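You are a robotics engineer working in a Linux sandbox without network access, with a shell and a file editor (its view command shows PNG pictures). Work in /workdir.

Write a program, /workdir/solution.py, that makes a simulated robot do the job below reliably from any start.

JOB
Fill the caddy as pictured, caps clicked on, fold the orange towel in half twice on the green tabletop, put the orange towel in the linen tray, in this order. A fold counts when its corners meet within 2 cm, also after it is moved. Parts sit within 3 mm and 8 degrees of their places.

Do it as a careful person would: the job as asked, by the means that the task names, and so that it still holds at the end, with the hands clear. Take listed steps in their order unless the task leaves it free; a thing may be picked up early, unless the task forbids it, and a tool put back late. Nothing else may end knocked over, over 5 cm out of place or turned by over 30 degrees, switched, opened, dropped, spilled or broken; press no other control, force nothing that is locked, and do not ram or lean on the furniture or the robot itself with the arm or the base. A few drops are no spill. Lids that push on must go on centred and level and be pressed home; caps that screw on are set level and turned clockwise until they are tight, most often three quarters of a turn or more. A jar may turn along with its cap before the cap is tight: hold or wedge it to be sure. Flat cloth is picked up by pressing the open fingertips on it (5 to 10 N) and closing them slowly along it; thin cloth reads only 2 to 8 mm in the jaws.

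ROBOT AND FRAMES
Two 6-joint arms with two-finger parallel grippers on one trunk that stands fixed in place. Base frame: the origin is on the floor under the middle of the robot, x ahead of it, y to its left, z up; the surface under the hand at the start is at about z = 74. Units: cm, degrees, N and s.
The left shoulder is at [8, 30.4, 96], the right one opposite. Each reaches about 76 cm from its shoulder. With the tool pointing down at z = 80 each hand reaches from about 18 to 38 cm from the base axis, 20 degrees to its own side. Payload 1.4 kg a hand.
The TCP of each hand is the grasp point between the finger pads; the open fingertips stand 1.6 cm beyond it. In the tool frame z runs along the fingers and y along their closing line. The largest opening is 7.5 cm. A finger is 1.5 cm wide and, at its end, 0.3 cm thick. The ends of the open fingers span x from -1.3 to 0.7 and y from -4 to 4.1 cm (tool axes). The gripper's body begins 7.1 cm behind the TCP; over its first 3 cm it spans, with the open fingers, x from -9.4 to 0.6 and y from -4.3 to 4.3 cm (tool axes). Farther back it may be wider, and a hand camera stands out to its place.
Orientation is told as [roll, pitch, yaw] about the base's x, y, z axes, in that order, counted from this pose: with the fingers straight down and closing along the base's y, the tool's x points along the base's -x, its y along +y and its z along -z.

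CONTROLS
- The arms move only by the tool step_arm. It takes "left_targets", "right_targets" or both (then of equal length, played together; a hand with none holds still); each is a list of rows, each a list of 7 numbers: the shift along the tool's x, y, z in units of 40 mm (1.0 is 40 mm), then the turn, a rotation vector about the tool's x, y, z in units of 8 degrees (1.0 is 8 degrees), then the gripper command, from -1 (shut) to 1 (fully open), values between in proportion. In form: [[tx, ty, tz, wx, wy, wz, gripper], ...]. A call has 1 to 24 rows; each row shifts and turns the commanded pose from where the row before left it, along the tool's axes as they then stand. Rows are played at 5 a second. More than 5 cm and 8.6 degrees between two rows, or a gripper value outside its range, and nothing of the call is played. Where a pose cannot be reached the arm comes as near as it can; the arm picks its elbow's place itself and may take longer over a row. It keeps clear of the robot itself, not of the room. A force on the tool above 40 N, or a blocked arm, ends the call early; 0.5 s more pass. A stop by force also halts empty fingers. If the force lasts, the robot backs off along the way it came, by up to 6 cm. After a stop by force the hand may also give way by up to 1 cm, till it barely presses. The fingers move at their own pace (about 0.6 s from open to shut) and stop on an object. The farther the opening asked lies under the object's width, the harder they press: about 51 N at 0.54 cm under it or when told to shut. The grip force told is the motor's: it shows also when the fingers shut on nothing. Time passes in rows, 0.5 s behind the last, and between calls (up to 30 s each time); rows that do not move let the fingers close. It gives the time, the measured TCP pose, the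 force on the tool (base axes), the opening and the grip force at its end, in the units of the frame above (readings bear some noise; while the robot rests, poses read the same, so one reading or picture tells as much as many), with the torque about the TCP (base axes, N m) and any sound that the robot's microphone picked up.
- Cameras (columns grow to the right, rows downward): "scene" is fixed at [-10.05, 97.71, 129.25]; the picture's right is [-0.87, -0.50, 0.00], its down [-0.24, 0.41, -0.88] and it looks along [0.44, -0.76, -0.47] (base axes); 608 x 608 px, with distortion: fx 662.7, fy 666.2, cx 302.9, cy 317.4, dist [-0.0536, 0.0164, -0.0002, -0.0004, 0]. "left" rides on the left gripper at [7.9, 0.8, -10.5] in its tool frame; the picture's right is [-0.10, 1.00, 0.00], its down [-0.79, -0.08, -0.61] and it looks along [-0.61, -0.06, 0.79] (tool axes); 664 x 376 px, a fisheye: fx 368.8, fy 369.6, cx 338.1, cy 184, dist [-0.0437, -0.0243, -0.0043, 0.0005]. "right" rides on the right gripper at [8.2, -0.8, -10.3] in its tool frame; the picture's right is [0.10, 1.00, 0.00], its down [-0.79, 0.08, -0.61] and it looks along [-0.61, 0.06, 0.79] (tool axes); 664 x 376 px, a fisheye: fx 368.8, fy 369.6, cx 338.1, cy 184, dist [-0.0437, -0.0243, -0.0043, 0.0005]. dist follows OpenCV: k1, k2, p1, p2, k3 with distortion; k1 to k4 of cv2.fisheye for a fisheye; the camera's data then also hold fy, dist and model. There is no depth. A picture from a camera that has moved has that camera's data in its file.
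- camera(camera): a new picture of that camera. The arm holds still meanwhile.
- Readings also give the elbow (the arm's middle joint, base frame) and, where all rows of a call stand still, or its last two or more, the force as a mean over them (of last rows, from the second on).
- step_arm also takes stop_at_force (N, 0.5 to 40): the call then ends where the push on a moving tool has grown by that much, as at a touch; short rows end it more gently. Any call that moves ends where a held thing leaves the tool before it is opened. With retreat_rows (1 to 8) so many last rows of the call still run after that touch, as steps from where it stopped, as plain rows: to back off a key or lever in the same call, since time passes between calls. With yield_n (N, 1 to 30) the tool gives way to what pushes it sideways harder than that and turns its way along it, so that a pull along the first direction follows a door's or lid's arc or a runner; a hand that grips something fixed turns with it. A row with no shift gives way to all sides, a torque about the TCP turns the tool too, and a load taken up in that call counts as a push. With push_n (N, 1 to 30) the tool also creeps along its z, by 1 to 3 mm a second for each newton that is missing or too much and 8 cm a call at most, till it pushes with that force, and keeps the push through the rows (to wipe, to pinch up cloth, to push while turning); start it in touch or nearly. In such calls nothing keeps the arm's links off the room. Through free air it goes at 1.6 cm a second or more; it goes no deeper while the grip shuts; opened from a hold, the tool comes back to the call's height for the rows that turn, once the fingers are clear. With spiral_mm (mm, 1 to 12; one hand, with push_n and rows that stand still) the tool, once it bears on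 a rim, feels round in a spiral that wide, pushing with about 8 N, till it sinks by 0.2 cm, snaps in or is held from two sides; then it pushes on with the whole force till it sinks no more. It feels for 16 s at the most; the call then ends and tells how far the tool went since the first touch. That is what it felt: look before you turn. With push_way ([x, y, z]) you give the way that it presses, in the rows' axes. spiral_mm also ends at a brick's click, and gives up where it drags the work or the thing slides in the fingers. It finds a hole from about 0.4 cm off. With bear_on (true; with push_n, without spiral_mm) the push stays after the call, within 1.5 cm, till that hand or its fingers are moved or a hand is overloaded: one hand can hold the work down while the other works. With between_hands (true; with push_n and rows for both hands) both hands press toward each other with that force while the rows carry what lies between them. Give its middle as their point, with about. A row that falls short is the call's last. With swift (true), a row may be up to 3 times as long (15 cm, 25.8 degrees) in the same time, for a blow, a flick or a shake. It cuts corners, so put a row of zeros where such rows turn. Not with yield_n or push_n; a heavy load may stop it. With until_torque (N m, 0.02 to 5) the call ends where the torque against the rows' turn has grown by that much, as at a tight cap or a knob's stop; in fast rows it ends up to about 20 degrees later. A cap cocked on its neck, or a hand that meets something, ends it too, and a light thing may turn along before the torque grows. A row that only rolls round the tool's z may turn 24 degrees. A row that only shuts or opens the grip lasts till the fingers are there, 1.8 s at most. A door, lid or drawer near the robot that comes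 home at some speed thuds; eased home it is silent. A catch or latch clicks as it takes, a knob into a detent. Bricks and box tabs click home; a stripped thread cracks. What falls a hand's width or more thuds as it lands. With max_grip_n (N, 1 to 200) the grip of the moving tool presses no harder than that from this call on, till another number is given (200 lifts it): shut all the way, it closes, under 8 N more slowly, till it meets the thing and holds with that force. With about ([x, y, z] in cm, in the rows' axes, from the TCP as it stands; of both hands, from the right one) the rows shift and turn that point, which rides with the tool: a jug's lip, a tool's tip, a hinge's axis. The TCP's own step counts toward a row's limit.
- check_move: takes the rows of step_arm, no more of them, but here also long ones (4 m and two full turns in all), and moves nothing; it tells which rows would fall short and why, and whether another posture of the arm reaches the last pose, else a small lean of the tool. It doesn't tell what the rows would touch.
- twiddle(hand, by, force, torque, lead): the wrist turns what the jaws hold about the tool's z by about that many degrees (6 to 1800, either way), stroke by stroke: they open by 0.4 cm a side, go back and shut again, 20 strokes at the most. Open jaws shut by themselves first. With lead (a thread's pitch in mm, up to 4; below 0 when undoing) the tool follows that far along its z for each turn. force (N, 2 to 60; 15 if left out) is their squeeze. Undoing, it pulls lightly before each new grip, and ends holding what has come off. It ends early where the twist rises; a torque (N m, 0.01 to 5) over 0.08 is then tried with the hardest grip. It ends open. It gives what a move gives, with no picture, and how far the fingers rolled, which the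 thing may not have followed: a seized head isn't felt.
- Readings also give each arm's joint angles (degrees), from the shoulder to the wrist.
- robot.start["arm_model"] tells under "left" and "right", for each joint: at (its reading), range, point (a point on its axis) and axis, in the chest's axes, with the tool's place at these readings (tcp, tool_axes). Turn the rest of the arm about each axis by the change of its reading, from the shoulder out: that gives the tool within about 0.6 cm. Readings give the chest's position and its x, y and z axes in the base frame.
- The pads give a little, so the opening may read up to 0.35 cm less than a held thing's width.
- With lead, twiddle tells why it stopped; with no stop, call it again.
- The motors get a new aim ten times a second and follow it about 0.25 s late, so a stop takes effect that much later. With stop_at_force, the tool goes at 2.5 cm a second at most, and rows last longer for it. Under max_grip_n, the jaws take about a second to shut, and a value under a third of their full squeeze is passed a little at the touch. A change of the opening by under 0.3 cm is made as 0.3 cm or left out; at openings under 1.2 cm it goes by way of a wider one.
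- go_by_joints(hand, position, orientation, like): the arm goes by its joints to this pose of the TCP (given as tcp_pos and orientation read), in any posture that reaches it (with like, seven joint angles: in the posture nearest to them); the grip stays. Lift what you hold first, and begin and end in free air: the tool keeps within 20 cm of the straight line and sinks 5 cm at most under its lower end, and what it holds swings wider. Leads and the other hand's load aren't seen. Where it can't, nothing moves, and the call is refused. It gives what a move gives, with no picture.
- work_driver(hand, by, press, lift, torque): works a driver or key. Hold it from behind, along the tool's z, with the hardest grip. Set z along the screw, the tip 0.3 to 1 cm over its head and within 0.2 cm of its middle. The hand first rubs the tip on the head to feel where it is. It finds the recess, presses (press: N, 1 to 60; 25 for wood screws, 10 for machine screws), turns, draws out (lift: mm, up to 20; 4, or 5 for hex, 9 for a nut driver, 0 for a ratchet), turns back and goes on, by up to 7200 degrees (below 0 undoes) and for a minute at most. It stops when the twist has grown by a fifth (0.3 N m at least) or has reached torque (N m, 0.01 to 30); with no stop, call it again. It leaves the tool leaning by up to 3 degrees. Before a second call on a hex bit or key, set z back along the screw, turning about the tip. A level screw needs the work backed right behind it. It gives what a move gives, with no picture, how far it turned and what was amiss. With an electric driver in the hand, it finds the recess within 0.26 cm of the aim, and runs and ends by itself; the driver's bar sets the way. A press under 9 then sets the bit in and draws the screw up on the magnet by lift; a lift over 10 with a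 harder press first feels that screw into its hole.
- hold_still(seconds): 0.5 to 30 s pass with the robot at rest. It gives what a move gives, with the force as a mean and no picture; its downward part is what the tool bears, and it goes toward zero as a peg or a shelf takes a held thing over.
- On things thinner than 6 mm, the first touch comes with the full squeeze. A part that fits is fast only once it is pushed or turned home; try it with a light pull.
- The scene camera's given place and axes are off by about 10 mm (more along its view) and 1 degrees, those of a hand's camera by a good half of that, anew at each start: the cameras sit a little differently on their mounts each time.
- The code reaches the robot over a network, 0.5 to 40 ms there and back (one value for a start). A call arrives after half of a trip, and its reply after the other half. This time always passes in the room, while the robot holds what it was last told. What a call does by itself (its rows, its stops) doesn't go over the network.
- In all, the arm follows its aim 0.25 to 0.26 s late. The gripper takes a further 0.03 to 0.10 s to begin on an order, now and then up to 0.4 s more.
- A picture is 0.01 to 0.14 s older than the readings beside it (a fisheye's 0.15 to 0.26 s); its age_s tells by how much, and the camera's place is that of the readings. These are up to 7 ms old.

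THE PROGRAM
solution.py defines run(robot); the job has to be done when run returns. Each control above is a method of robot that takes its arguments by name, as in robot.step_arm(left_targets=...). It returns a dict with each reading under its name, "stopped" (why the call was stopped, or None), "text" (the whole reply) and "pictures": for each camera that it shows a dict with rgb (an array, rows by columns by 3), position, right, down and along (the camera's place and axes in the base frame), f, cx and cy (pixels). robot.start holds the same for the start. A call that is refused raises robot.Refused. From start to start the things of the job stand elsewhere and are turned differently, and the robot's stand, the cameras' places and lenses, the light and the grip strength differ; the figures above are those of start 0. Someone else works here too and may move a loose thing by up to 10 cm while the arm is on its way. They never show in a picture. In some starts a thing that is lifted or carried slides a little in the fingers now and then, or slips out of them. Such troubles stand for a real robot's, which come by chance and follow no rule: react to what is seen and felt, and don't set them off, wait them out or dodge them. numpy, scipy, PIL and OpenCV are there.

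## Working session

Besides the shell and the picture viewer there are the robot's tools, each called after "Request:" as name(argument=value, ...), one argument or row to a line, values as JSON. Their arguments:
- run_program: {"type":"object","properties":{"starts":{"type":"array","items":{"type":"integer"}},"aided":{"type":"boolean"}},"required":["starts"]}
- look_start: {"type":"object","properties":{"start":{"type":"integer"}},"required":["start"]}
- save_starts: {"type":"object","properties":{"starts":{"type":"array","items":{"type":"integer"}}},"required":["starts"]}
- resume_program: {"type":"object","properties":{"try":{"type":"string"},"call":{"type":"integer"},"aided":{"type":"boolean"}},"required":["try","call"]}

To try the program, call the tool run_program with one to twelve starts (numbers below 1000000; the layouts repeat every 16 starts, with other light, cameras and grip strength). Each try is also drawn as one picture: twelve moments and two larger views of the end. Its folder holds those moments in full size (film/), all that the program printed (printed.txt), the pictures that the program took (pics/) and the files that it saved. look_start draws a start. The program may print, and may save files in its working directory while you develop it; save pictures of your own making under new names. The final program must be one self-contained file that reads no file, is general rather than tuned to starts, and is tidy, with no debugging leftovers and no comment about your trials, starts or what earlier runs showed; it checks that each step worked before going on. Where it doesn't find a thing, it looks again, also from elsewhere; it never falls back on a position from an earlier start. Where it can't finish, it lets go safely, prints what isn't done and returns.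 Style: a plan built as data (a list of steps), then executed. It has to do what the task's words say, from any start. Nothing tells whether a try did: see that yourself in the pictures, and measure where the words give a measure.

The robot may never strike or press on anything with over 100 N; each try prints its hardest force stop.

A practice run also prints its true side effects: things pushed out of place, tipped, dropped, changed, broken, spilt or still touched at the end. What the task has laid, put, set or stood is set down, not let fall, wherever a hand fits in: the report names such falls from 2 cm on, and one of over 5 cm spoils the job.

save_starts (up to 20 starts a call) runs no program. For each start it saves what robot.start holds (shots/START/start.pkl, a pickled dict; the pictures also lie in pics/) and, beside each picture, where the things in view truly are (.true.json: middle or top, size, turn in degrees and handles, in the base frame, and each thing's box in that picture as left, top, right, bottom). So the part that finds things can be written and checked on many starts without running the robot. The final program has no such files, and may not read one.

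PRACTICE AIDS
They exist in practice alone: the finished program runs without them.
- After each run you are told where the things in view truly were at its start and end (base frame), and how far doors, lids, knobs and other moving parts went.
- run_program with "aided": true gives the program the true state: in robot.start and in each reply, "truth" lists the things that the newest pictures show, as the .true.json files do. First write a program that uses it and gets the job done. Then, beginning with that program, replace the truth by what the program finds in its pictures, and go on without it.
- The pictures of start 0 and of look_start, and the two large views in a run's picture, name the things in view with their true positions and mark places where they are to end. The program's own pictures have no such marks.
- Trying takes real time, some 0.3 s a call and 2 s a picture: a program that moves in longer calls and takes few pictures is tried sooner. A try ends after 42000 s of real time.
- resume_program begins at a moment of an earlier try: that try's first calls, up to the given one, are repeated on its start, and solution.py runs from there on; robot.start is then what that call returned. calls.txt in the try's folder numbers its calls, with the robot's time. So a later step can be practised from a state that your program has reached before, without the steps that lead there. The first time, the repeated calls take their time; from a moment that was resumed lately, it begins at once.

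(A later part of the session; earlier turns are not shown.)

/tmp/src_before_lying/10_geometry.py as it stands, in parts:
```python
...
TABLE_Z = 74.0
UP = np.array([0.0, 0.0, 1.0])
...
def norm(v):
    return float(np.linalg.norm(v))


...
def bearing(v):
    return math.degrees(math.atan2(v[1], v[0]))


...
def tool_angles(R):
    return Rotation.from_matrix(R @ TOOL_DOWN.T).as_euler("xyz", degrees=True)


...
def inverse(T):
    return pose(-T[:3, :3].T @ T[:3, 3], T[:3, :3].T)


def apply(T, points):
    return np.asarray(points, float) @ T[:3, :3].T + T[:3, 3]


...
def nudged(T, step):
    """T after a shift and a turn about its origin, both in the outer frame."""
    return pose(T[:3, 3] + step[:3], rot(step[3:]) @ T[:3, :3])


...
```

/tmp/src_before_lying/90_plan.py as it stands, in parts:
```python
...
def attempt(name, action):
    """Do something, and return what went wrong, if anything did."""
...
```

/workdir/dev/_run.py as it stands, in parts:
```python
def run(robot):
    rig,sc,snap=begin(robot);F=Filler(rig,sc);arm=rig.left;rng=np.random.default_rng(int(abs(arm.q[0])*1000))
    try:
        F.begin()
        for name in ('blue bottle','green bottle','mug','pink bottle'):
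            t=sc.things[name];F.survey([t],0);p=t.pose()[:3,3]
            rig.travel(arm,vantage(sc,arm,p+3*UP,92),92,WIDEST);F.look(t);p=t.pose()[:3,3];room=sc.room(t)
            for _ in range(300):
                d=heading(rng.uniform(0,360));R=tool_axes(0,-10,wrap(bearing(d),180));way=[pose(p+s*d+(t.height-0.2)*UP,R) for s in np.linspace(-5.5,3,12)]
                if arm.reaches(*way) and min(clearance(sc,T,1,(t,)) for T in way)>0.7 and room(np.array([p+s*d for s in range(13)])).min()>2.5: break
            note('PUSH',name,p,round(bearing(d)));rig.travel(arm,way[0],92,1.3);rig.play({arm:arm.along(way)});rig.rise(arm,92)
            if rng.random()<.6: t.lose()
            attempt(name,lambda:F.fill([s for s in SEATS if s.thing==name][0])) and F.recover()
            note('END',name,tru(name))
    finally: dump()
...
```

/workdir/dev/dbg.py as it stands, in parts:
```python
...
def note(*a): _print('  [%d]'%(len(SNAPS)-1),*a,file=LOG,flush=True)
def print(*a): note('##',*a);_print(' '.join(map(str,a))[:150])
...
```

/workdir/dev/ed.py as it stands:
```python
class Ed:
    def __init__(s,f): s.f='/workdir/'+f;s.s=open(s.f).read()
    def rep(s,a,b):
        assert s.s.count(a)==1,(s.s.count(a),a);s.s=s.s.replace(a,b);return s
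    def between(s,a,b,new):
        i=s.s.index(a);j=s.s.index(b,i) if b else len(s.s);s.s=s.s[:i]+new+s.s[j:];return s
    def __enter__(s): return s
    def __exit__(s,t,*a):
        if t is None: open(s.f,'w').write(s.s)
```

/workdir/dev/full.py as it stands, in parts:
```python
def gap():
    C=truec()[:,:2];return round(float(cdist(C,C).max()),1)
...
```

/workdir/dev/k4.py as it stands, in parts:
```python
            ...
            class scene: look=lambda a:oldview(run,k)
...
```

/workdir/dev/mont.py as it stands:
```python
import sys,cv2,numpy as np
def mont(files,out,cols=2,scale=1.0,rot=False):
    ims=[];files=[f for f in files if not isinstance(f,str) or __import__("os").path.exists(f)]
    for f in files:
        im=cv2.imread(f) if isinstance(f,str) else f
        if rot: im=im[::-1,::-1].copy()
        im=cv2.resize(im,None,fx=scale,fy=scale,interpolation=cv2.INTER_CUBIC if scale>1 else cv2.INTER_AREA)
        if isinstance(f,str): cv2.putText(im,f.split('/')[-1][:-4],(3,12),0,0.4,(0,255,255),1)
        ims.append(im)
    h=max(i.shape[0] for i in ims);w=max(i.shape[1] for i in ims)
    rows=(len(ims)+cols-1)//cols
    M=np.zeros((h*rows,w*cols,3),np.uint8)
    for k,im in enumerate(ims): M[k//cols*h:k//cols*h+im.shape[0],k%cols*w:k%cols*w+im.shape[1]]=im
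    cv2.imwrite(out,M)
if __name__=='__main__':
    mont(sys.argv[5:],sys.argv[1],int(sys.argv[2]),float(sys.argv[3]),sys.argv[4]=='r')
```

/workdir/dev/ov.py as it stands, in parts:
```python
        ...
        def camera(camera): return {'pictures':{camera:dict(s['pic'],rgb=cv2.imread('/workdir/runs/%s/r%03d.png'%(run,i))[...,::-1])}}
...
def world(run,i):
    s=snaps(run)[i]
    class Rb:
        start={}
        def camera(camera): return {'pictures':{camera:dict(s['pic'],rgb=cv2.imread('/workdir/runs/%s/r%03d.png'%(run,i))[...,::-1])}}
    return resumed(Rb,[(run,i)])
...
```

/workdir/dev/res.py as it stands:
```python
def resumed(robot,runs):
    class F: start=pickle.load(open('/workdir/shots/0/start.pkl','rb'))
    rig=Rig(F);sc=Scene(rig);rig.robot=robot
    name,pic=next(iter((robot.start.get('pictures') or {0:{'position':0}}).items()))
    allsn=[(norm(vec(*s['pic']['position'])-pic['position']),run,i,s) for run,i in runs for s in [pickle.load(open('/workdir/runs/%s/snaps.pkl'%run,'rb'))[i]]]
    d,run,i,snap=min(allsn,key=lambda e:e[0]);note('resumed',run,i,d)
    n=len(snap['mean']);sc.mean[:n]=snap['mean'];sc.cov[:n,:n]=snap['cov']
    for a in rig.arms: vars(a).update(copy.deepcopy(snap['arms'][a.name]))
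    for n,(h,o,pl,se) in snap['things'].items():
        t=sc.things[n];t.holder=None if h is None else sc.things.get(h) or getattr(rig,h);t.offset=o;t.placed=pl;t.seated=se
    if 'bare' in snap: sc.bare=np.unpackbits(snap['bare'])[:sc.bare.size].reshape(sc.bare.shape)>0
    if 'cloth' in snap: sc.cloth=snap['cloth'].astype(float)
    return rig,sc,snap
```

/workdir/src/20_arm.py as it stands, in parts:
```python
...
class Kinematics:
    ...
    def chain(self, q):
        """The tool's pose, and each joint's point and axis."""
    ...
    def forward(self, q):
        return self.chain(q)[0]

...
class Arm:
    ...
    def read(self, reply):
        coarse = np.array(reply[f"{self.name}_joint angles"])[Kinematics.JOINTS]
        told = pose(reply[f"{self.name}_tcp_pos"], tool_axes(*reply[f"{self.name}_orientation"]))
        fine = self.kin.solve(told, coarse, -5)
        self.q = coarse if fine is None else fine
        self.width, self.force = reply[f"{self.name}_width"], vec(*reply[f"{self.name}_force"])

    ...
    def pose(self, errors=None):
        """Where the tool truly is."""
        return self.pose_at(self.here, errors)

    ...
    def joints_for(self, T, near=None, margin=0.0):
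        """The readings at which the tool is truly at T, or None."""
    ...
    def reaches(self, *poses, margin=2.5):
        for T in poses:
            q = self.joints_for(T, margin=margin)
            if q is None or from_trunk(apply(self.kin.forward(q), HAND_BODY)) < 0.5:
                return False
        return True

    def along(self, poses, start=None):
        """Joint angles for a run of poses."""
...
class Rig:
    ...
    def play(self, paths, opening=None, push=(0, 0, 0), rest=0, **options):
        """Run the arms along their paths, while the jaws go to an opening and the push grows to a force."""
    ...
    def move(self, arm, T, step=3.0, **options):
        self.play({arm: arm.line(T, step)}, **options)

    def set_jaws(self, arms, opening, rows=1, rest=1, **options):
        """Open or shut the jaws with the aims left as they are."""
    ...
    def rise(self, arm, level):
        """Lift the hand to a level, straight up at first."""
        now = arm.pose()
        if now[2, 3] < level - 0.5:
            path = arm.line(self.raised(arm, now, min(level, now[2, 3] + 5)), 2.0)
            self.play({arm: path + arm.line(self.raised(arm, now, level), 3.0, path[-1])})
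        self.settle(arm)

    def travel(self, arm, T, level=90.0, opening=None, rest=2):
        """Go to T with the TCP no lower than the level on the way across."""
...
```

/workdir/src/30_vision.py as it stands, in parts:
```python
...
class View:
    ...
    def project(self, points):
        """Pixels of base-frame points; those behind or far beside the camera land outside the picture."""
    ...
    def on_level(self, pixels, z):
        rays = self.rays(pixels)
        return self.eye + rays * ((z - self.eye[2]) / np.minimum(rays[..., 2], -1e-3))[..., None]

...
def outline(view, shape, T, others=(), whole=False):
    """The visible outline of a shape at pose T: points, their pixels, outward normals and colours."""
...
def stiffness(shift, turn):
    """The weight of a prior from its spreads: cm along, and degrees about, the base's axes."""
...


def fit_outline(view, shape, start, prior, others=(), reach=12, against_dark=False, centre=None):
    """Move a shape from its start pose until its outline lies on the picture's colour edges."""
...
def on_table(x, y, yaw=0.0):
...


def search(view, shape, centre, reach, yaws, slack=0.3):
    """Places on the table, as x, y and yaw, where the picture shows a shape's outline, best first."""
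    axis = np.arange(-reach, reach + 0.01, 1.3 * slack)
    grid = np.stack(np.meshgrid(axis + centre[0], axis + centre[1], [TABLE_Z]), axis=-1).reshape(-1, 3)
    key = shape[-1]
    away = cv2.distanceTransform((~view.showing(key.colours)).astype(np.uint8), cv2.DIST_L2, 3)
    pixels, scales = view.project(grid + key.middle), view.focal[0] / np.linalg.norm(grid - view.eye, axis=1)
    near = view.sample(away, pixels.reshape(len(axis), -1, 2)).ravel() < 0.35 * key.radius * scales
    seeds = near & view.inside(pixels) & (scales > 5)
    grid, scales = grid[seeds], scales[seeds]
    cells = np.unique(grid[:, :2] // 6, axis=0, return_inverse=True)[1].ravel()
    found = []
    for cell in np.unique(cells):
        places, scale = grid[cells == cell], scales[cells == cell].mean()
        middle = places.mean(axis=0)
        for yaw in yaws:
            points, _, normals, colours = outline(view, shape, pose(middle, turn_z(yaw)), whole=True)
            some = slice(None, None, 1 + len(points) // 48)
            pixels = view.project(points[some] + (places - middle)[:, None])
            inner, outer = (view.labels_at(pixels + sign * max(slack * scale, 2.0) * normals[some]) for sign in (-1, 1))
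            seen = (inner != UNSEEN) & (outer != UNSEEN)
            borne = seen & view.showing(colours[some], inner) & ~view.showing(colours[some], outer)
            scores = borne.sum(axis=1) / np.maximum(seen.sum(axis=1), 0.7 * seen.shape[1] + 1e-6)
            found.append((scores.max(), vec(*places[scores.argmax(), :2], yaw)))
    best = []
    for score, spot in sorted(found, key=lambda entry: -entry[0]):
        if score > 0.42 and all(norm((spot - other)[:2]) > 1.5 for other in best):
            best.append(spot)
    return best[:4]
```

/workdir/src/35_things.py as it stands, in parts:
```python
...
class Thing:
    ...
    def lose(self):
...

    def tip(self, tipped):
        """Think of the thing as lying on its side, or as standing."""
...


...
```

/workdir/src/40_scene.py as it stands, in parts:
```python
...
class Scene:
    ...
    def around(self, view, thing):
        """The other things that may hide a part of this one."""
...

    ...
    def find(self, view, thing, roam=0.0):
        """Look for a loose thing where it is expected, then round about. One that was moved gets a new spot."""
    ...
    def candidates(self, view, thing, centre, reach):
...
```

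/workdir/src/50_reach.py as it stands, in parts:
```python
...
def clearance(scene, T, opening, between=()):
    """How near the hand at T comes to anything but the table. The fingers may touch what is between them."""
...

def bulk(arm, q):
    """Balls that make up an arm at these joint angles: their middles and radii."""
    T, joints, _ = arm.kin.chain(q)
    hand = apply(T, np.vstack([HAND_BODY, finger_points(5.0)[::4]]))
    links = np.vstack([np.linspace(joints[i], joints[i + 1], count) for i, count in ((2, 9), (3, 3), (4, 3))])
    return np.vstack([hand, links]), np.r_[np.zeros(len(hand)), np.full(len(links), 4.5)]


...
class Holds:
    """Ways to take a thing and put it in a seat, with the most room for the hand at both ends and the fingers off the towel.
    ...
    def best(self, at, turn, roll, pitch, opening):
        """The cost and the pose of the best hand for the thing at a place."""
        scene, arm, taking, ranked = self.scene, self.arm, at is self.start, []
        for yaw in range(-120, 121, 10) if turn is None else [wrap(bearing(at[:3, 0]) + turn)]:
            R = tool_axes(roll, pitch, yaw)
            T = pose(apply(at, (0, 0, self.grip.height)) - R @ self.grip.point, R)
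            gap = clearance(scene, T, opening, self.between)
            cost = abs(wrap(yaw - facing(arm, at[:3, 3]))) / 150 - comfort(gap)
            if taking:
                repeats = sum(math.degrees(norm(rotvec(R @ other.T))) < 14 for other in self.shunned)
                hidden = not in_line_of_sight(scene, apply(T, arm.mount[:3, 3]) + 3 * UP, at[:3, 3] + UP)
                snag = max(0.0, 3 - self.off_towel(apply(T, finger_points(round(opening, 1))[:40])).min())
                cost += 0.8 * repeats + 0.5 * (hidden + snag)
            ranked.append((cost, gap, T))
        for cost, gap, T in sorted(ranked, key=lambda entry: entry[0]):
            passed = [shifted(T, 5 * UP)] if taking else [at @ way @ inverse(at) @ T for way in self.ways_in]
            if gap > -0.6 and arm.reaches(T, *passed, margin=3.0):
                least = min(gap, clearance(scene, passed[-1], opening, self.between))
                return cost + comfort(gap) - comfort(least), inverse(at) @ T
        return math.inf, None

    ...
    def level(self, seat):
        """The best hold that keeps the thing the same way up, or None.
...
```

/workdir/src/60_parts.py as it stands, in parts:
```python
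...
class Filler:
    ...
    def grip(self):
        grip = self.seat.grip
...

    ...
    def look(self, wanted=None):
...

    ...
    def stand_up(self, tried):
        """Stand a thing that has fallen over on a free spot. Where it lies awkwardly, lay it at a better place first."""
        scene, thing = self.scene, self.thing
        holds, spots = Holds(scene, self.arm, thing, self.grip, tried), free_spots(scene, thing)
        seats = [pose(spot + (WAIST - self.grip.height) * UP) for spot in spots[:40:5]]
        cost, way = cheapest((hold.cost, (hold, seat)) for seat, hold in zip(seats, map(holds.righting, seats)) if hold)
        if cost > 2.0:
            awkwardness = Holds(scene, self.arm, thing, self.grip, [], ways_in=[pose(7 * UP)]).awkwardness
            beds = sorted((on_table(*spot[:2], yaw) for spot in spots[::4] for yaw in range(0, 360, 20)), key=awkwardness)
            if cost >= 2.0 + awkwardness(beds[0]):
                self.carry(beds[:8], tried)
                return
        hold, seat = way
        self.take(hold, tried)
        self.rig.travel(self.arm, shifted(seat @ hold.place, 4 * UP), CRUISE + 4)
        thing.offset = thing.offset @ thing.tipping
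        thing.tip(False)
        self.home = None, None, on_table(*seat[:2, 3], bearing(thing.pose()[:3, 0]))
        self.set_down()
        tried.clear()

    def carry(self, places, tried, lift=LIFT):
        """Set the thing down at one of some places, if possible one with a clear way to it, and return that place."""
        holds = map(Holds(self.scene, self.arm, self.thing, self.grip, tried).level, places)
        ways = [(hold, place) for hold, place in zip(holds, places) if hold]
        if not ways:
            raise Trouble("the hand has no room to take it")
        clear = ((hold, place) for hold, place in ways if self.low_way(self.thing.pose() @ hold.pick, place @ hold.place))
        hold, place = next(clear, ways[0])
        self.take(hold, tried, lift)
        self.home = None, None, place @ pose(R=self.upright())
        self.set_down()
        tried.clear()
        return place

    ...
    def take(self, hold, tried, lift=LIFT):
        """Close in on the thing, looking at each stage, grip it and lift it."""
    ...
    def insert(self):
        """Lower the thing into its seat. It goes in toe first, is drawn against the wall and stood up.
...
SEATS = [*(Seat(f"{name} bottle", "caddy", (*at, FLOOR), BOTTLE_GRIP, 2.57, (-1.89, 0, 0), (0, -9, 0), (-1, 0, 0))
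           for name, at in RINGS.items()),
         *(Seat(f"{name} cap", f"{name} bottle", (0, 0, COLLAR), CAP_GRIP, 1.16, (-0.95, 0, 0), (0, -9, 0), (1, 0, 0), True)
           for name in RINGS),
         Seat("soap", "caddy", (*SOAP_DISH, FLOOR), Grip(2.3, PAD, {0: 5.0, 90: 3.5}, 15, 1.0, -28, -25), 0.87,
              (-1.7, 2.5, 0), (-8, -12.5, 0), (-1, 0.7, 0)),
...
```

```bash
cd /workdir && for s in 0 5 7 13; do echo == $s; grep -v "peck\|check\|no room" runs/097_start$s/log.txt | cut -c1-170; done; cat dev/mm.py
```

```text
== 0
  [4 c15] PUSH blue bottle [18.23 56.45 74.  ] 37
  [5 c20] ## blue bottle: it has been moved
  [8 c27] took 3.63 0.03 [ 0.61 -9.73 35.36] [  0.   -10.    10.13] [ 0.27 -0.2   0.03]
  [13 c44] END blue bottle [48.2 43.7 79.9]
  [14 c46] PUSH green bottle [35.54 19.48 74.  ] -76
  [27 c77] ## green bottle: the green bottle is not to be found
  [27 c77] fill:1515 < <lambda>:2991 < attempt:2822
  [27 c77] END green bottle [38.8 14.6 75.9]
  [28 c80] PUSH mug [17.76 40.3  74.  ] -53
  [28 c80] ASTRAY ["left hand out of reach, approached as far as the arm can: row 17 (row 17: the arm would meet the robot's body; short by 1.8 cm and 0.0 degrees)"] [arr
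== 5
  [3 c12] PUSH blue bottle [43.52 47.37 74.  ] -169
  [5 c20] stand_up [  36.68   45.83 -166.46] [34.5 47.  75.9]
  [8 c26] took 3.65 5.29 [ -0.25 -45.06  13.58] [  0.   -45.   178.35] [ 0.03 -0.02 -0.02]
  [10 c32] stood True [ 36.15  11.83 159.94] [35.1 13.  75.9]
  [10 c32] stand_up [ 36.15  11.83 159.94] [35.1 13.  75.9]
  [13 c41] took 3.65 0.68 [ -0.48 -44.88 -21.36] [ -0.    45.   -51.64] [0.04 0.06 0.  ]
  [14 c44] REPLY t 96.8 {'the left forearm leant on something, up to 8 N': ''}
  [15 c47] REPLY t 98.4 {'the left forearm leant on something, up to 12 N': ''}
  [15 c47] REPLY t 99.7 {'the left forearm leant on something, up to 11 N': ''}
  [15 c47] REPLY t 101.2 {'the left forearm leant on something, up to 9 N': ''}
  [15 c47] stood False [ 31.86  29.24 130.01] [30.5 29.9 79.1]
  [18 c56] took 3.65 0.53 [ -0.36 -29.67 -29.2 ] [ -0.   -30.    10.07] [-0.32  0.15 -0.25]
  [23 c71] END blue bottle [58.1 48.7 79.9]
  [24 c73] PUSH green bottle [41.88 37.46 74.  ] 102
  [28 c84] took 3.65 0.28 [ -0.13 -24.96   6.31] [  0.   -25.    10.09] [ 0.06  0.1  -0.  ]
  [35 c105] END green bottle [58.2 42.6 79.9]
  [36 c107] PUSH mug [35.19 52.46 74.  ] 127
  [40 c118] took 4.83 0.03 [  0.45 -20.02  27.17] [ -0. -20.  10.] [-0.02 -0.03 -0.27]
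  [45 c135] END mug [51.8 49.3 78.3]
  [46 c137] PUSH pink bottle [44.49 17.23 74.  ] -101
  [47 c142] ## pink bottle: it does not show where it was
  [57 c165] ## pink bottle: the pink bottle is not to be found
  [57 c165] fill:1515 < <lambda>:2991 < attempt:2822
  [57 c165] END pink bottle [43.2 12.1 75.9]
== 7
  [3 c12] PUSH blue bottle [31.77 37.05 74.  ] -102
  [7 c23] took 3.63 0.48 [  0.   -25.05  31.58] [  0.   -25.     0.06] [-0.2  -0.06 -0.12]
  [12 c38] END blue bottle [63.  33.8 79.9]
  [13 c40] PUSH green bottle [33.36 44.42 74.  ] 29
  [14 c45] ## green bottle: it does not show where it was
  [15 c48] ## green bottle: it does not show where it was
  [16 c51] stand_up [39.26 46.99 24.25] [39.  47.  75.9]
  [16 c51] stand_up [39.26 46.99 24.25] [39.  47.  75.9]
  [16 c51] stand_up [39.26 46.99 24.25] [39.  47.  75.9]
  [16 c51] stand_up [39.26 46.99 24.25] [39.  47.  75.9]
  [16 c51] stand_up [39.26 46.99 24.25] [39.  47.  75.9]
  [16 c51] stand_up [39.26 46.99 24.25] [39.  47.  75.9]
  [16 c51] stand_up [39.26 46.99 24.25] [39.  47.  75.9]
  [16 c51] stand_up [39.26 46.99 24.25] [39.  47.  75.9]
  [16 c51] stand_up [39.26 46.99 24.25] [39.  47.  75.9]
  [16 c51] stand_up [39.26 46.99 24.25] [39.  47.  75.9]
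  [16 c51] ## green bottle: the green bottle would not go into its place
  [16 c51] fill:1538 < <lambda>:2991 < attempt:2822
  [16 c51] END green bottle [39.  47.  75.9]
  [17 c64] PUSH mug [36.51 25.14 74.  ] 123
  [21 c75] took 4.88 0.02 [  0.17 -19.81   3.2 ] [ -0.   -20.     0.07] [-0.3 -0.1 -0.2]
  [28 c96] END mug [56.7 34.3 78.3]
  [29 c98] PUSH pink bottle [42.16 34.13 74.  ] 164
  [30 c103] stand_up [ 35.46  36.3  161.46] [36.2 36.4 75.9]
  [31 c105] ## pink bottle: it does not show where it was
  [31 c105] stand_up [ 35.45  36.3  161.51] [36.2 36.4 75.9]
  [32 c108] ## pink bottle: it does not show where it was
  [32 c108] stand_up [ 35.47  36.29 161.53] [36.2 36.4 75.9]
  [35 c115] took 3.63 0.17 [ -0.08 -10.05 -18.97] [  0.   -10.   179.84] [0.03 0.02 0.1 ]
  [37 c120] stood True [ 36.09  29.97 179.94] [36.6 30.3 75.9]
  [37 c120] stand_up [ 36.09  29.97 179.94] [36.6 30.3 75.9]
  [40 c129] took 3.63 0.57 [ -0.65 -45.5    0.63] [ -0.    45.   -40.23] [-0.21  0.13 -0.03]
  [42 c136] stood False [ 30.33  25.97 140.09] [30.8 26.3 79.1]
  [45 c145] took 3.61 0.61 [ -0.27 -30.14 -39.28] [ -0.   -30.    -9.98] [-0.01  0.08 -0.11]
  [50 c160] END pink bottle [63.1 21.4 79.9]
== 13
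  [4 c15] PUSH blue bottle [37.67 59.03 74.  ] -8
  [5 c20] ## blue bottle: it does not show where it was
  [6 c23] ## blue bottle: it does not show where it was
  [7 c26] ## blue bottle: it does not show where it was
  [8 c29] stand_up [44.12 58.32 -5.48] [43.  58.4 75.9]
  [11 c35] took 3.64 2.07 [ -0.21 -10.09  -6.1 ] [ -0. -10.   0.] [-0.18  0.08 -0.37]
  [13 c42] stood True [29.94 14.   80.06] [29.2 13.6 75.9]
  [13 c42] stand_up [29.94 14.   80.06] [29.2 13.6 75.9]
  [16 c52] took 3.64 1.25 [ -0.76 -40.05 -99.53] [  0.    50.   -59.85] [ 0.02 -0.03 -0.03]
  [18 c60] stood False [ 41.99  41.86 120.88] [41.5 41.8 79.1]
  [21 c69] took 3.62 0.18 [ -0.22 -19.75  11.38] [ -0.   -20.    10.04] [-0.16  0.03 -0.2 ]
  [26 c84] END blue bottle [58.1 43.7 79.9]
  [27 c86] PUSH green bottle [47.81  9.45 74.  ] -13
  [27 c86] REPLY t 163.5 {'stopped in row 3 (left hand)': 'the held thing left the tool; the commanded pose is now the measured one'}
  [27 c86] ASTRAY [] [array([-0.38, -6.63, -1.71,  3.45, -0.09, -0.37])]
"""mm.py RUNNO COLS SCALE r4 s2 ... : montage of hand (upright) and cropped scene pictures"""
import sys,glob;sys.path.insert(0,'/workdir/dev')
from mont import mont
import cv2
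R=glob.glob('/workdir/runs/%s*/'%sys.argv[1])[0];ims=[]
for k in sys.argv[4:]:
    im=cv2.imread(R+'%s%03d.%s'%(k[0].lower(),int(k[1:]),'jpg' if k[0]=='o' else 'png'))
    if im is None: continue
    im=im[::-1,::-1].copy() if k[0]=='r' else im if k[0]=='o' else cv2.resize(im[0:344] if k[0]=='S' else im[130:400,70:547],(664,376))
    cv2.putText(im,k,(3,16),0,0.6,(0,255,255),1);ims.append(im)
mont(ims,'/workdir/v/m.png',int(sys.argv[2]),float(sys.argv[3]))
```

```bash
cd /workdir && python3 - <<'E'
exec(open('/workdir/dev/ov.py').read())
for run,i in (('097_start5',15),('097_start7',42),('097_start13',18)):
    rig,sc,snap=world(run,i);a=rig.left;print(run,a.q,a.pose()[:3,3],tool_angles(a.pose()[:3,:3]));print(a.kin.chain(a.q)[1][2:].round(1).tolist(),a.camera()[:3,3]);print('  in tool',apply(inverse(a.kin.forward(a.q)),a.kin.chain(a.q)[1][2:]).round(1).tolist())
E
grep -l "leant" runs/*/log.txt | tail -20; python3 dev/mm.py 097_start0 3 0.7 o15 o16 o17 o18 o19 o20; cp v/m.png v/m1.png;  python3 dev/mm.py 097_start5 3 0.7 o47 o48 o49 o50 o51 o15
```

```text
097_start5 [ 18.04  49.64  94.93  77.54 111.49 -27.15] [31.71 29.09 81.79] [  2.69  41.74 -47.88]
[[27.0, 23.2, 113.1], [45.2, 17.2, 96.6], [43.3, 17.9, 88.5], [38.8, 20.7, 88.7]] [32.88 29.13 93.45]
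  in tool [[19.2, -9.3, -23.0], [-3.2, 2.4, -23.5], [-7.9, 1.8, -16.6], [-4.4, 0.0, -13.1]]
097_start7 [ 20.3   54.86  87.63  79.33 102.6  -15.71] [30.46 25.68 81.22] [  0.01  43.97 -39.63]
[[28.1, 21.8, 111.2], [46.6, 15.0, 95.4], [44.7, 15.7, 87.3], [40.1, 18.2, 87.3]] [31.75 25.35 94.46]
  in tool [[20.2, -5.6, -22.5], [-4.0, 1.6, -23.8], [-8.2, 1.1, -16.6], [-4.4, 0.0, -13.1]]
097_start13 [  2.52  65.99  66.34  81.67 129.34 -44.56] [42.48 41.39 81.09] [  1.33  49.15 -57.94]
[[32.1, 28.9, 106.7], [54.2, 27.9, 94.7], [53.4, 27.9, 86.3], [48.7, 30.4, 86.3]] [44.72 39.23 94.22]
  in tool [[15.7, -15.4, -20.5], [-1.1, 3.3, -22.3], [-7.2, 2.8, -16.6], [-4.4, 0.0, -13.1]]
runs/029_start19/log.txt
runs/052_start36/log.txt
runs/054_start36/log.txt
runs/088_start72/log.txt
runs/097_start5/log.txt[ WARN:0@0.013] global loadsave.cpp:275 findDecoder imread_('/workdir/runs/097_start5/o015.jpg'): can't open/read file: check file path/integrity
```

View /workdir/v/m1.png

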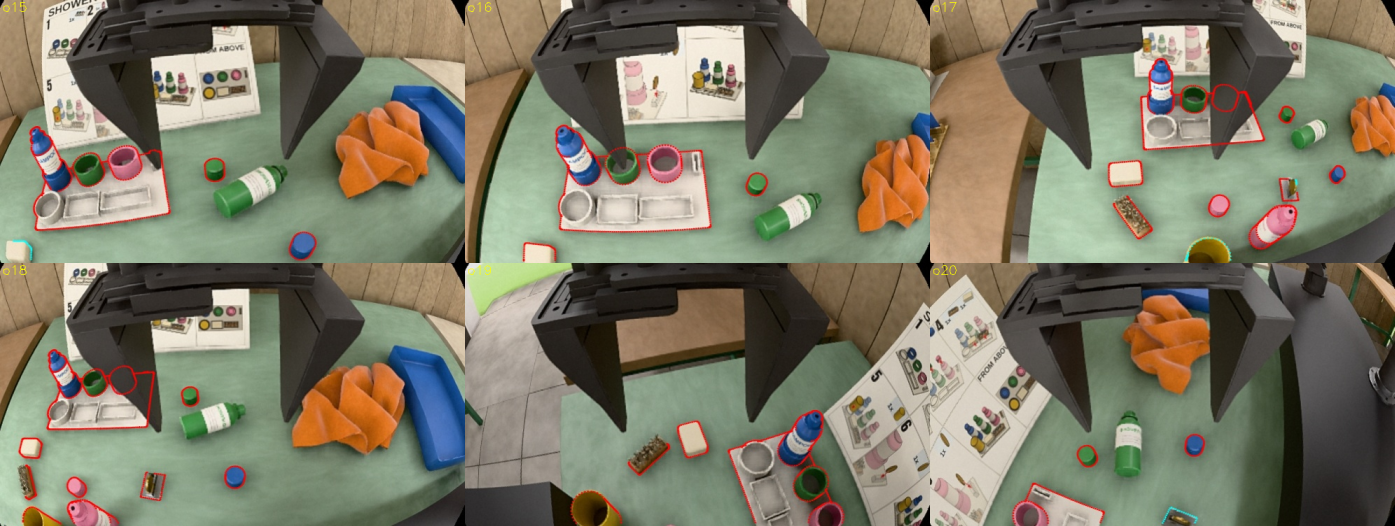

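View /workdir/v/m.png

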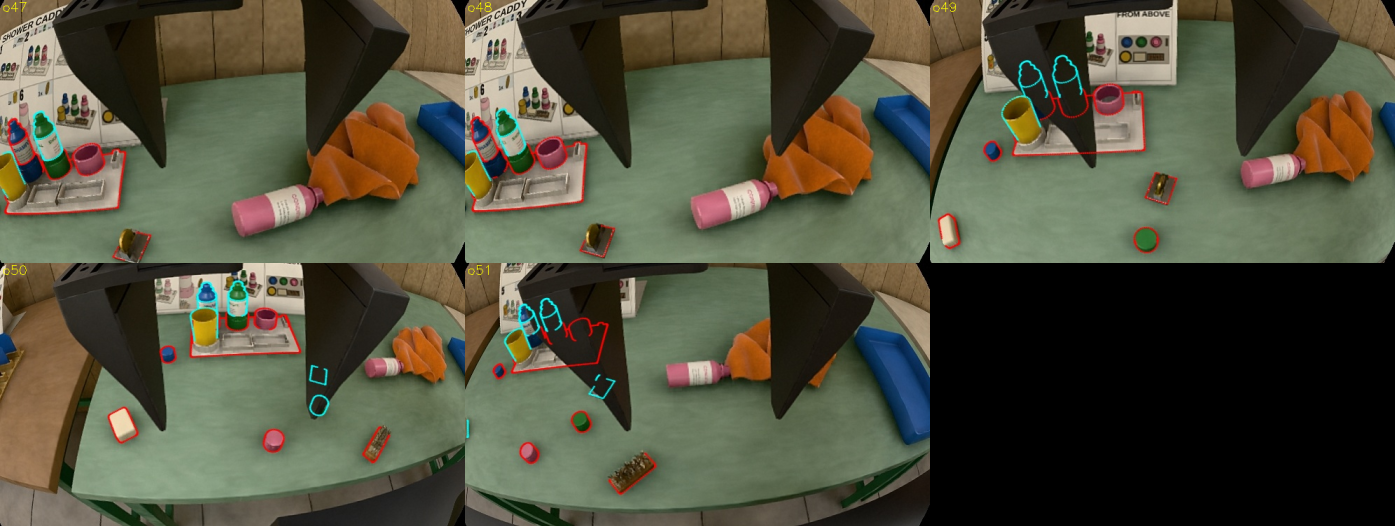

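```bash
cd /workdir && cat > /tmp/d.py <<'E'
exec(open('/workdir/dev/ov.py').read())
import time
ims=[]
for run,name,idx in (('097_start0','green bottle',(15,16,18,20)),('097_start5','pink bottle',(47,48,49,51))):
  for i in idx:
    rig,sc,snap=world(run,i);v=sc.look(rig.left);t=sc.things[name];t.lose();t.strayed=False;sc.find(v,sc.caddy);t.tip(True)
    t0=time.time();c=sc.candidates(v,t,v.on_level(v.centre,TABLE_Z),45.0);print(run,i,np.round(c,1).tolist(),round(time.time()-t0,1))
    im=np.ascontiguousarray(v.rgb[...,::-1].astype(np.uint8))
    for s in c[:1]:
        fit=fit_outline(v,t.shape,on_table(*s),stiffness((3,3,.3),(1,1,15)),sc.around(v,t),reach=10);print('   ',fit.matched,round(fit.share,2),fit.pose[:3,3],bearing(fit.pose[:3,0]))
        for x in outline(v,t.shape,fit.pose)[1]: cv2.circle(im,tuple(np.rint(x*16).astype(int)),8,(0,0,255),-1,cv2.LINE_AA,4)
        u,w=v.project(apply(fit.pose,(0,0,2))).astype(int);im=cv2.resize(cv2.getRectSubPix(im,(200,160),(int(u),int(w))),None,fx=2,fy=2)
        ims.append(im[::-1,::-1])
mont(ims,'/workdir/v/m.png',4,1)
E
python3 /tmp/d.py
```

```text
097_start0 15 [] 1.0
097_start0 16 [] 1.3
097_start0 18 [] 0.8
097_start0 20 [] 0.6
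097_start5 47 [] 1.3
097_start5 48 [] 1.3
097_start5 49 [] 1.3
097_start5 51 [] 0.5Traceback (most recent call last):
  File "/tmp/d.py", line 14, in <module>
    mont(ims,'/workdir/v/m.png',4,1)
    ~~~~^^^^^^^^^^^^^^^^^^^^^^^^^^^^
  File "/workdir/dev/mont.py", line 10, in mont
    h=max(i.shape[0] for i in ims);w=max(i.shape[1] for i in ims)
ValueError: max() iterable argument is empty
```

View /workdir/v/m.png

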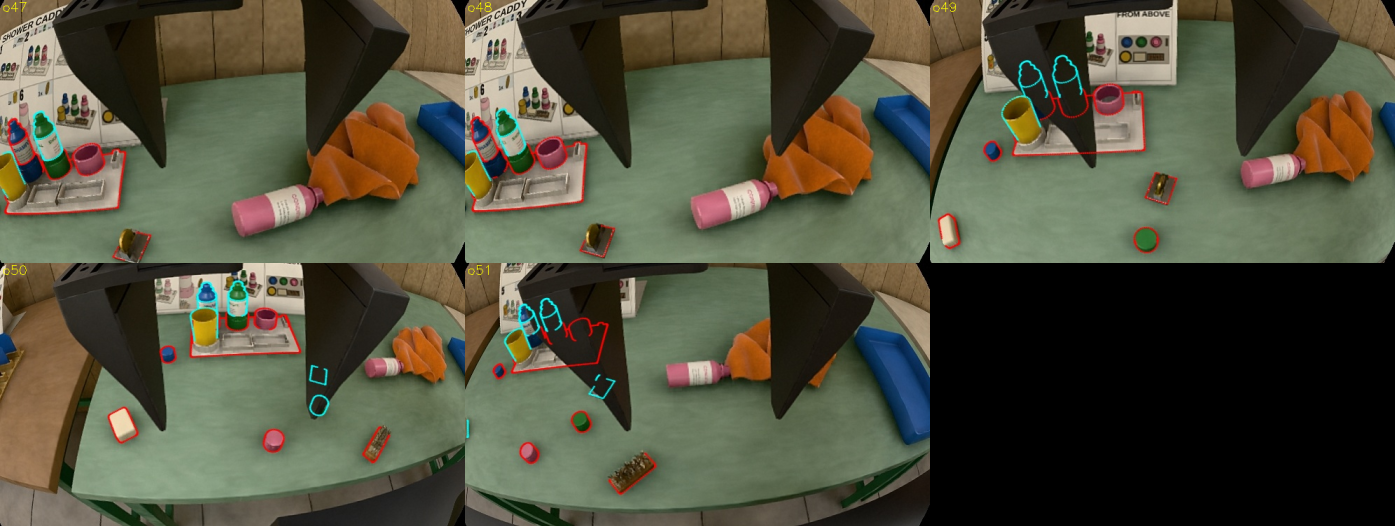

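```bash
cd /workdir && python3 - <<'E'
import sys;sys.path.insert(0,'dev')
from ed import Ed
with Ed('src/30_vision.py') as e:
    e.rep('view.project(grid + key.middle)','view.project(grid + key.middle * UP)')
    e.rep('< 0.35 * key.radius * scales','< (0.35 * key.radius + norm(key.middle[:2])) * scales')
E
python3 /tmp/d.py; grep -n -B3 -A1 "leant" runs/088_start72/log.txt runs/029_start19/log.txt runs/052_start36/log.txt | cut -c1-220 | head -30; python3 - <<'E'
exec(open('/workdir/dev/ov.py').read())
rig,sc,snap=world('097_start5',15)
for t in sc.things.values(): print(t.name,t.pose()[:3,3])
E
```

```text
097_start0 15 [[37.4, 13.4, 290.0]] 4.2
    118 0.72 [37.66 13.41 73.79] -72.85721732460577
097_start0 16 [[37.6, 13.6, 290.0]] 4.9
    117 0.71 [37.58 13.4  73.68] -73.27732492268929
097_start0 18 [[37.3, 13.3, 290.0]] 2.8
    139 0.83 [37.77 13.4  73.48] -73.58148075346811
097_start0 20 [[37.5, 13.6, 290.0]] 2.2
    137 0.83 [37.52 13.3  73.7 ] -73.36712563873395
097_start5 47 [[44.8, 10.4, 270.0]] 3.9
    104 0.76 [44.67 10.49 74.08] -87.01481447001353
097_start5 48 [[44.9, 10.4, 270.0]] 3.9
    112 0.84 [44.68 10.45 74.08] -86.7897367982998
097_start5 49 [[44.6, 10.6, 270.0]] 3.8
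    118 0.89 [44.67 10.5  74.  ] -87.01252710416378
097_start5 51 [[44.7, 10.4, 270.0], [44.7, 18.2, 90.0]] 1.8
    116 0.85 [44.9  10.43 73.92] -88.26395846505339
runs/088_start72/log.txt-376-  [295 c1348] STEP spread the towel
runs/088_start72/log.txt-377-  [299 c1363] corners left [37.5 27. ] [([36.2, 26.9], 0.39, -82, 99)]
runs/088_start72/log.txt-378-  [299 c1363] ## spread the towel: the left hand cannot reach [35.2 28.3 79.7]
runs/088_start72/log.txt:379:  [299 c1363] leant_out:1873 < steer:1889 < hover:1937 < take_corner:2137 < take_first:2283 < spread:2293 < attempt:2538
runs/088_start72/log.txt-380-  [299 c1363] STEP spread the towel
--
runs/029_start19/log.txt-26-  [15] corners []
runs/029_start19/log.txt-27-  [16] corners []
runs/029_start19/log.txt-28-  [16] apart -2.726797329872288 -1.764606790199232 [ 0.  0. 80.]
runs/029_start19/log.txt:29:  [16] REPLY t 553.9 {'the right forearm leant on something, up to 6 N': ''}
runs/029_start19/log.txt-30-  [16] ASTRAY ['right hand out of reach, approached as far as the arm can: row 6 (row 6: the arm would meet the other arm; short by 3.3 cm and 2.0 degrees)'] [array([  5.56,   7.02,   7.93, -1
--
runs/052_start36/log.txt-6-  [-1 c0] s2 90 -35 47.7 14.6 104.8 | 48.9 -27.2 105.8 | 44.0 -20.2 96.2 | 51.5 12.5 79.5 sides 41.8 12.9 37.5 25.7 open 0.19 L 47.9 13.2 105.0 0.52 R 47.6 -30.7 104.9 0.43
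runs/052_start36/log.txt-7-  [-1 c0] [ -11.79   20.84   64.92   83.1    50.64 -102.37]
runs/052_start36/log.txt-8-  [-1 c0] ## TROUBLE the right hand cannot reach [ 48.  -31.5 105. ]
runs/052_start36/log.txt:9:  [-1 c0] leant_out:1751 < steer:1767 < go:1946 < body:2012 < run:1970
caddy [57.31 39.91 74.  ]
blue bottle [31.63 29.39 75.39]
green bottle [41.93 37.4  74.  ]
pink bottle [44.49 17.15 74.  ]
mug [35.13 50.89 74.  ]
blue cap [52.01 55.21 74.  ]
green cap [37.31 29.94 74.  ]
pink cap [31.81 38.92 74.  ]
soap [36.38 61.82 74.  ]
brush [28.63 21.48 74.  ]
coin holder [44.57 27.41 74.  ]
coin [44.57 27.41 75.75]
tray [ 0.  0. 74.]
```

View /workdir/v/m.png

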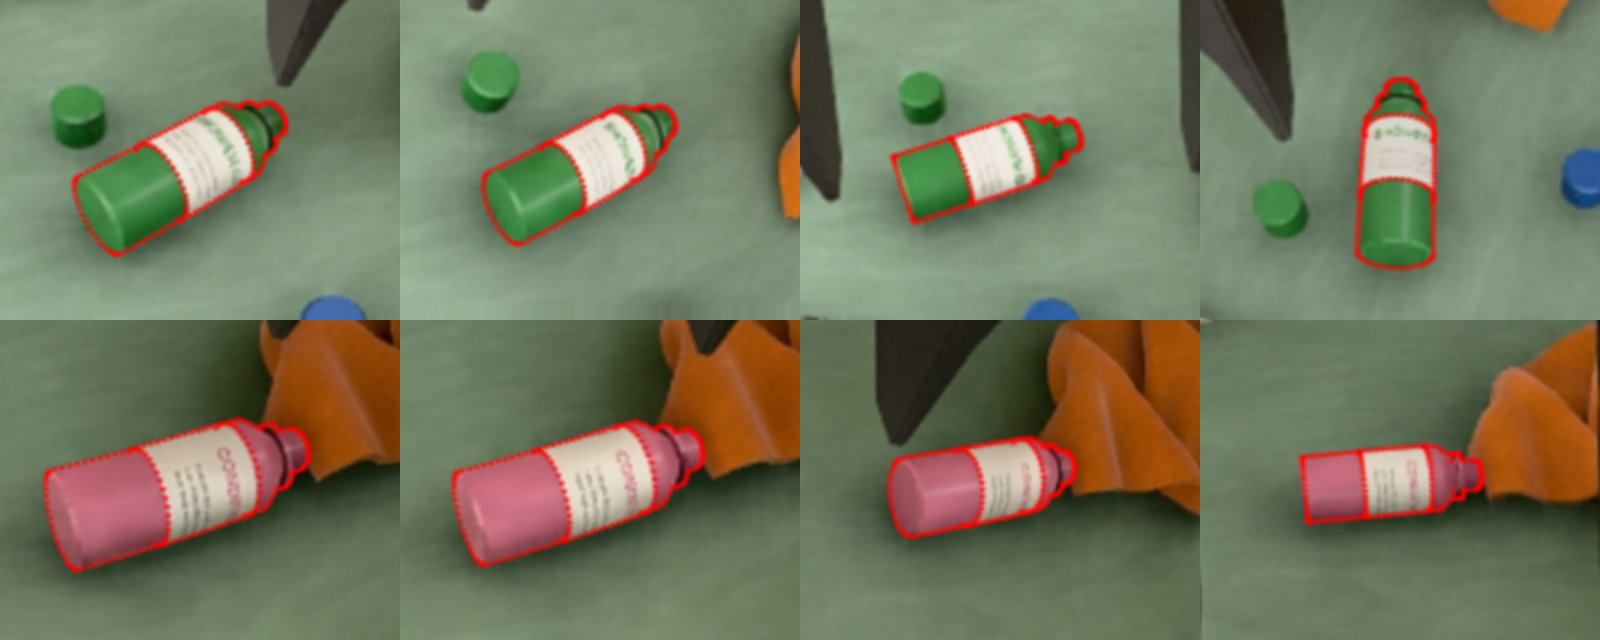

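```bash
cd /workdir && cat src/78_bench.py | sed -n 1,50p | grep -n -A14 "def out_of_the_way"; python3 - <<'E'
import sys;sys.path.insert(0,'dev')
from ed import Ed
with Ed('src/60_parts.py') as e:
    e.rep('self.carry(beds[:8], tried)','self.carry(beds[:150], tried)')
    e.rep('''        ways = [(hold, place) for hold, place in zip(holds, places) if hold]
''','''        ways = list(itertools.islice(((hold, place) for hold, place in zip(holds, places) if hold), 12))
''')
with Ed('src/50_reach.py') as e:
    e.rep('''def bulk(arm, q):''','''def wrist_clearance(scene, arm, T):
    """How near the wrist's motors come to the tall things."""
    motors = arm.kin.chain(arm.joints_for(T))[1][3:5]
    return min((thing.shape[-1].gap(apply(inverse(thing.pose()), motors)).min() - 6.0
                for thing in scene.things.values() if thing.found and thing.height > 5), default=math.inf)


def bulk(arm, q):''')
    e.rep('''                least = min(gap, clearance(scene, passed[-1], opening, self.between))
''','''                least = min(gap, clearance(scene, passed[-1], opening, self.between), wrist_clearance(scene, arm, T))
''')
with Ed('dev/tip_test.py') as e:
    e.rep('''            note('PUSH',name,p,round(bearing(d)));rig.travel(arm,way[0],92,1.3);rig.play({arm:arm.along(way)});rig.rise(arm,92)
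''','''            def push():
                rig.travel(arm,way[0],92,1.3);rig.play({arm:arm.along(way[:3]+way[6::5])});rig.rise(arm,92)
            def drop():
                F.seat=[s for s in SEATS if s.thing==name][0];F.thing,F.base=t,sc.caddy;g=F.grip._replace(pitch=15)
                F.take(Holds(sc,arm,t,g,[]).level(t.pose()),[],1.0);T=arm.pose();y=rng.uniform(-50,50)
                for a in range(65,30,-5):
                    G=nudged(nudged(T,np.r_[0,0,0,-math.radians(a)*T[:3,1]]),np.r_[0,0,-1,0,0,math.radians(y)])
                    if arm.reaches(G) and clearance(sc,G,6)>.5: break
                rig.move(arm,G,1.5,rest=2);t.lose();rig.set_jaws([arm],7.,rest=3);rig.rise(arm,92)
            note('PUSH',name,p,round(bearing(d)))
            if attempt('push',drop if name=='mug' else push): rig.rise(arm,92)
''')
E
cp dev/tip_test.py dev/_run.py; dev/build.sh dev/dbg.py dev/res.py dev/tdbg.py dev/full.py dev/_run.py
```

```text
45:def out_of_the_way(scene, thing, needed):
46-    """Places for a small thing that keep clear of some points, the nearest first."""
47-    spots = lattice((29, 50), (14, 62), (TABLE_Z, TABLE_Z), 3.0)
48-    spots = spots[(cdist(spots, needed).min(axis=1) > 10) & (scene.room(thing)(spots) > 6)]
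49-    spots = spots[np.argsort(np.linalg.norm(spots - thing.pose()[:3, 3], axis=1))]
50-    return [on_table(*spot[:2], thing.spot[2]) for spot in spots[:8]]
```

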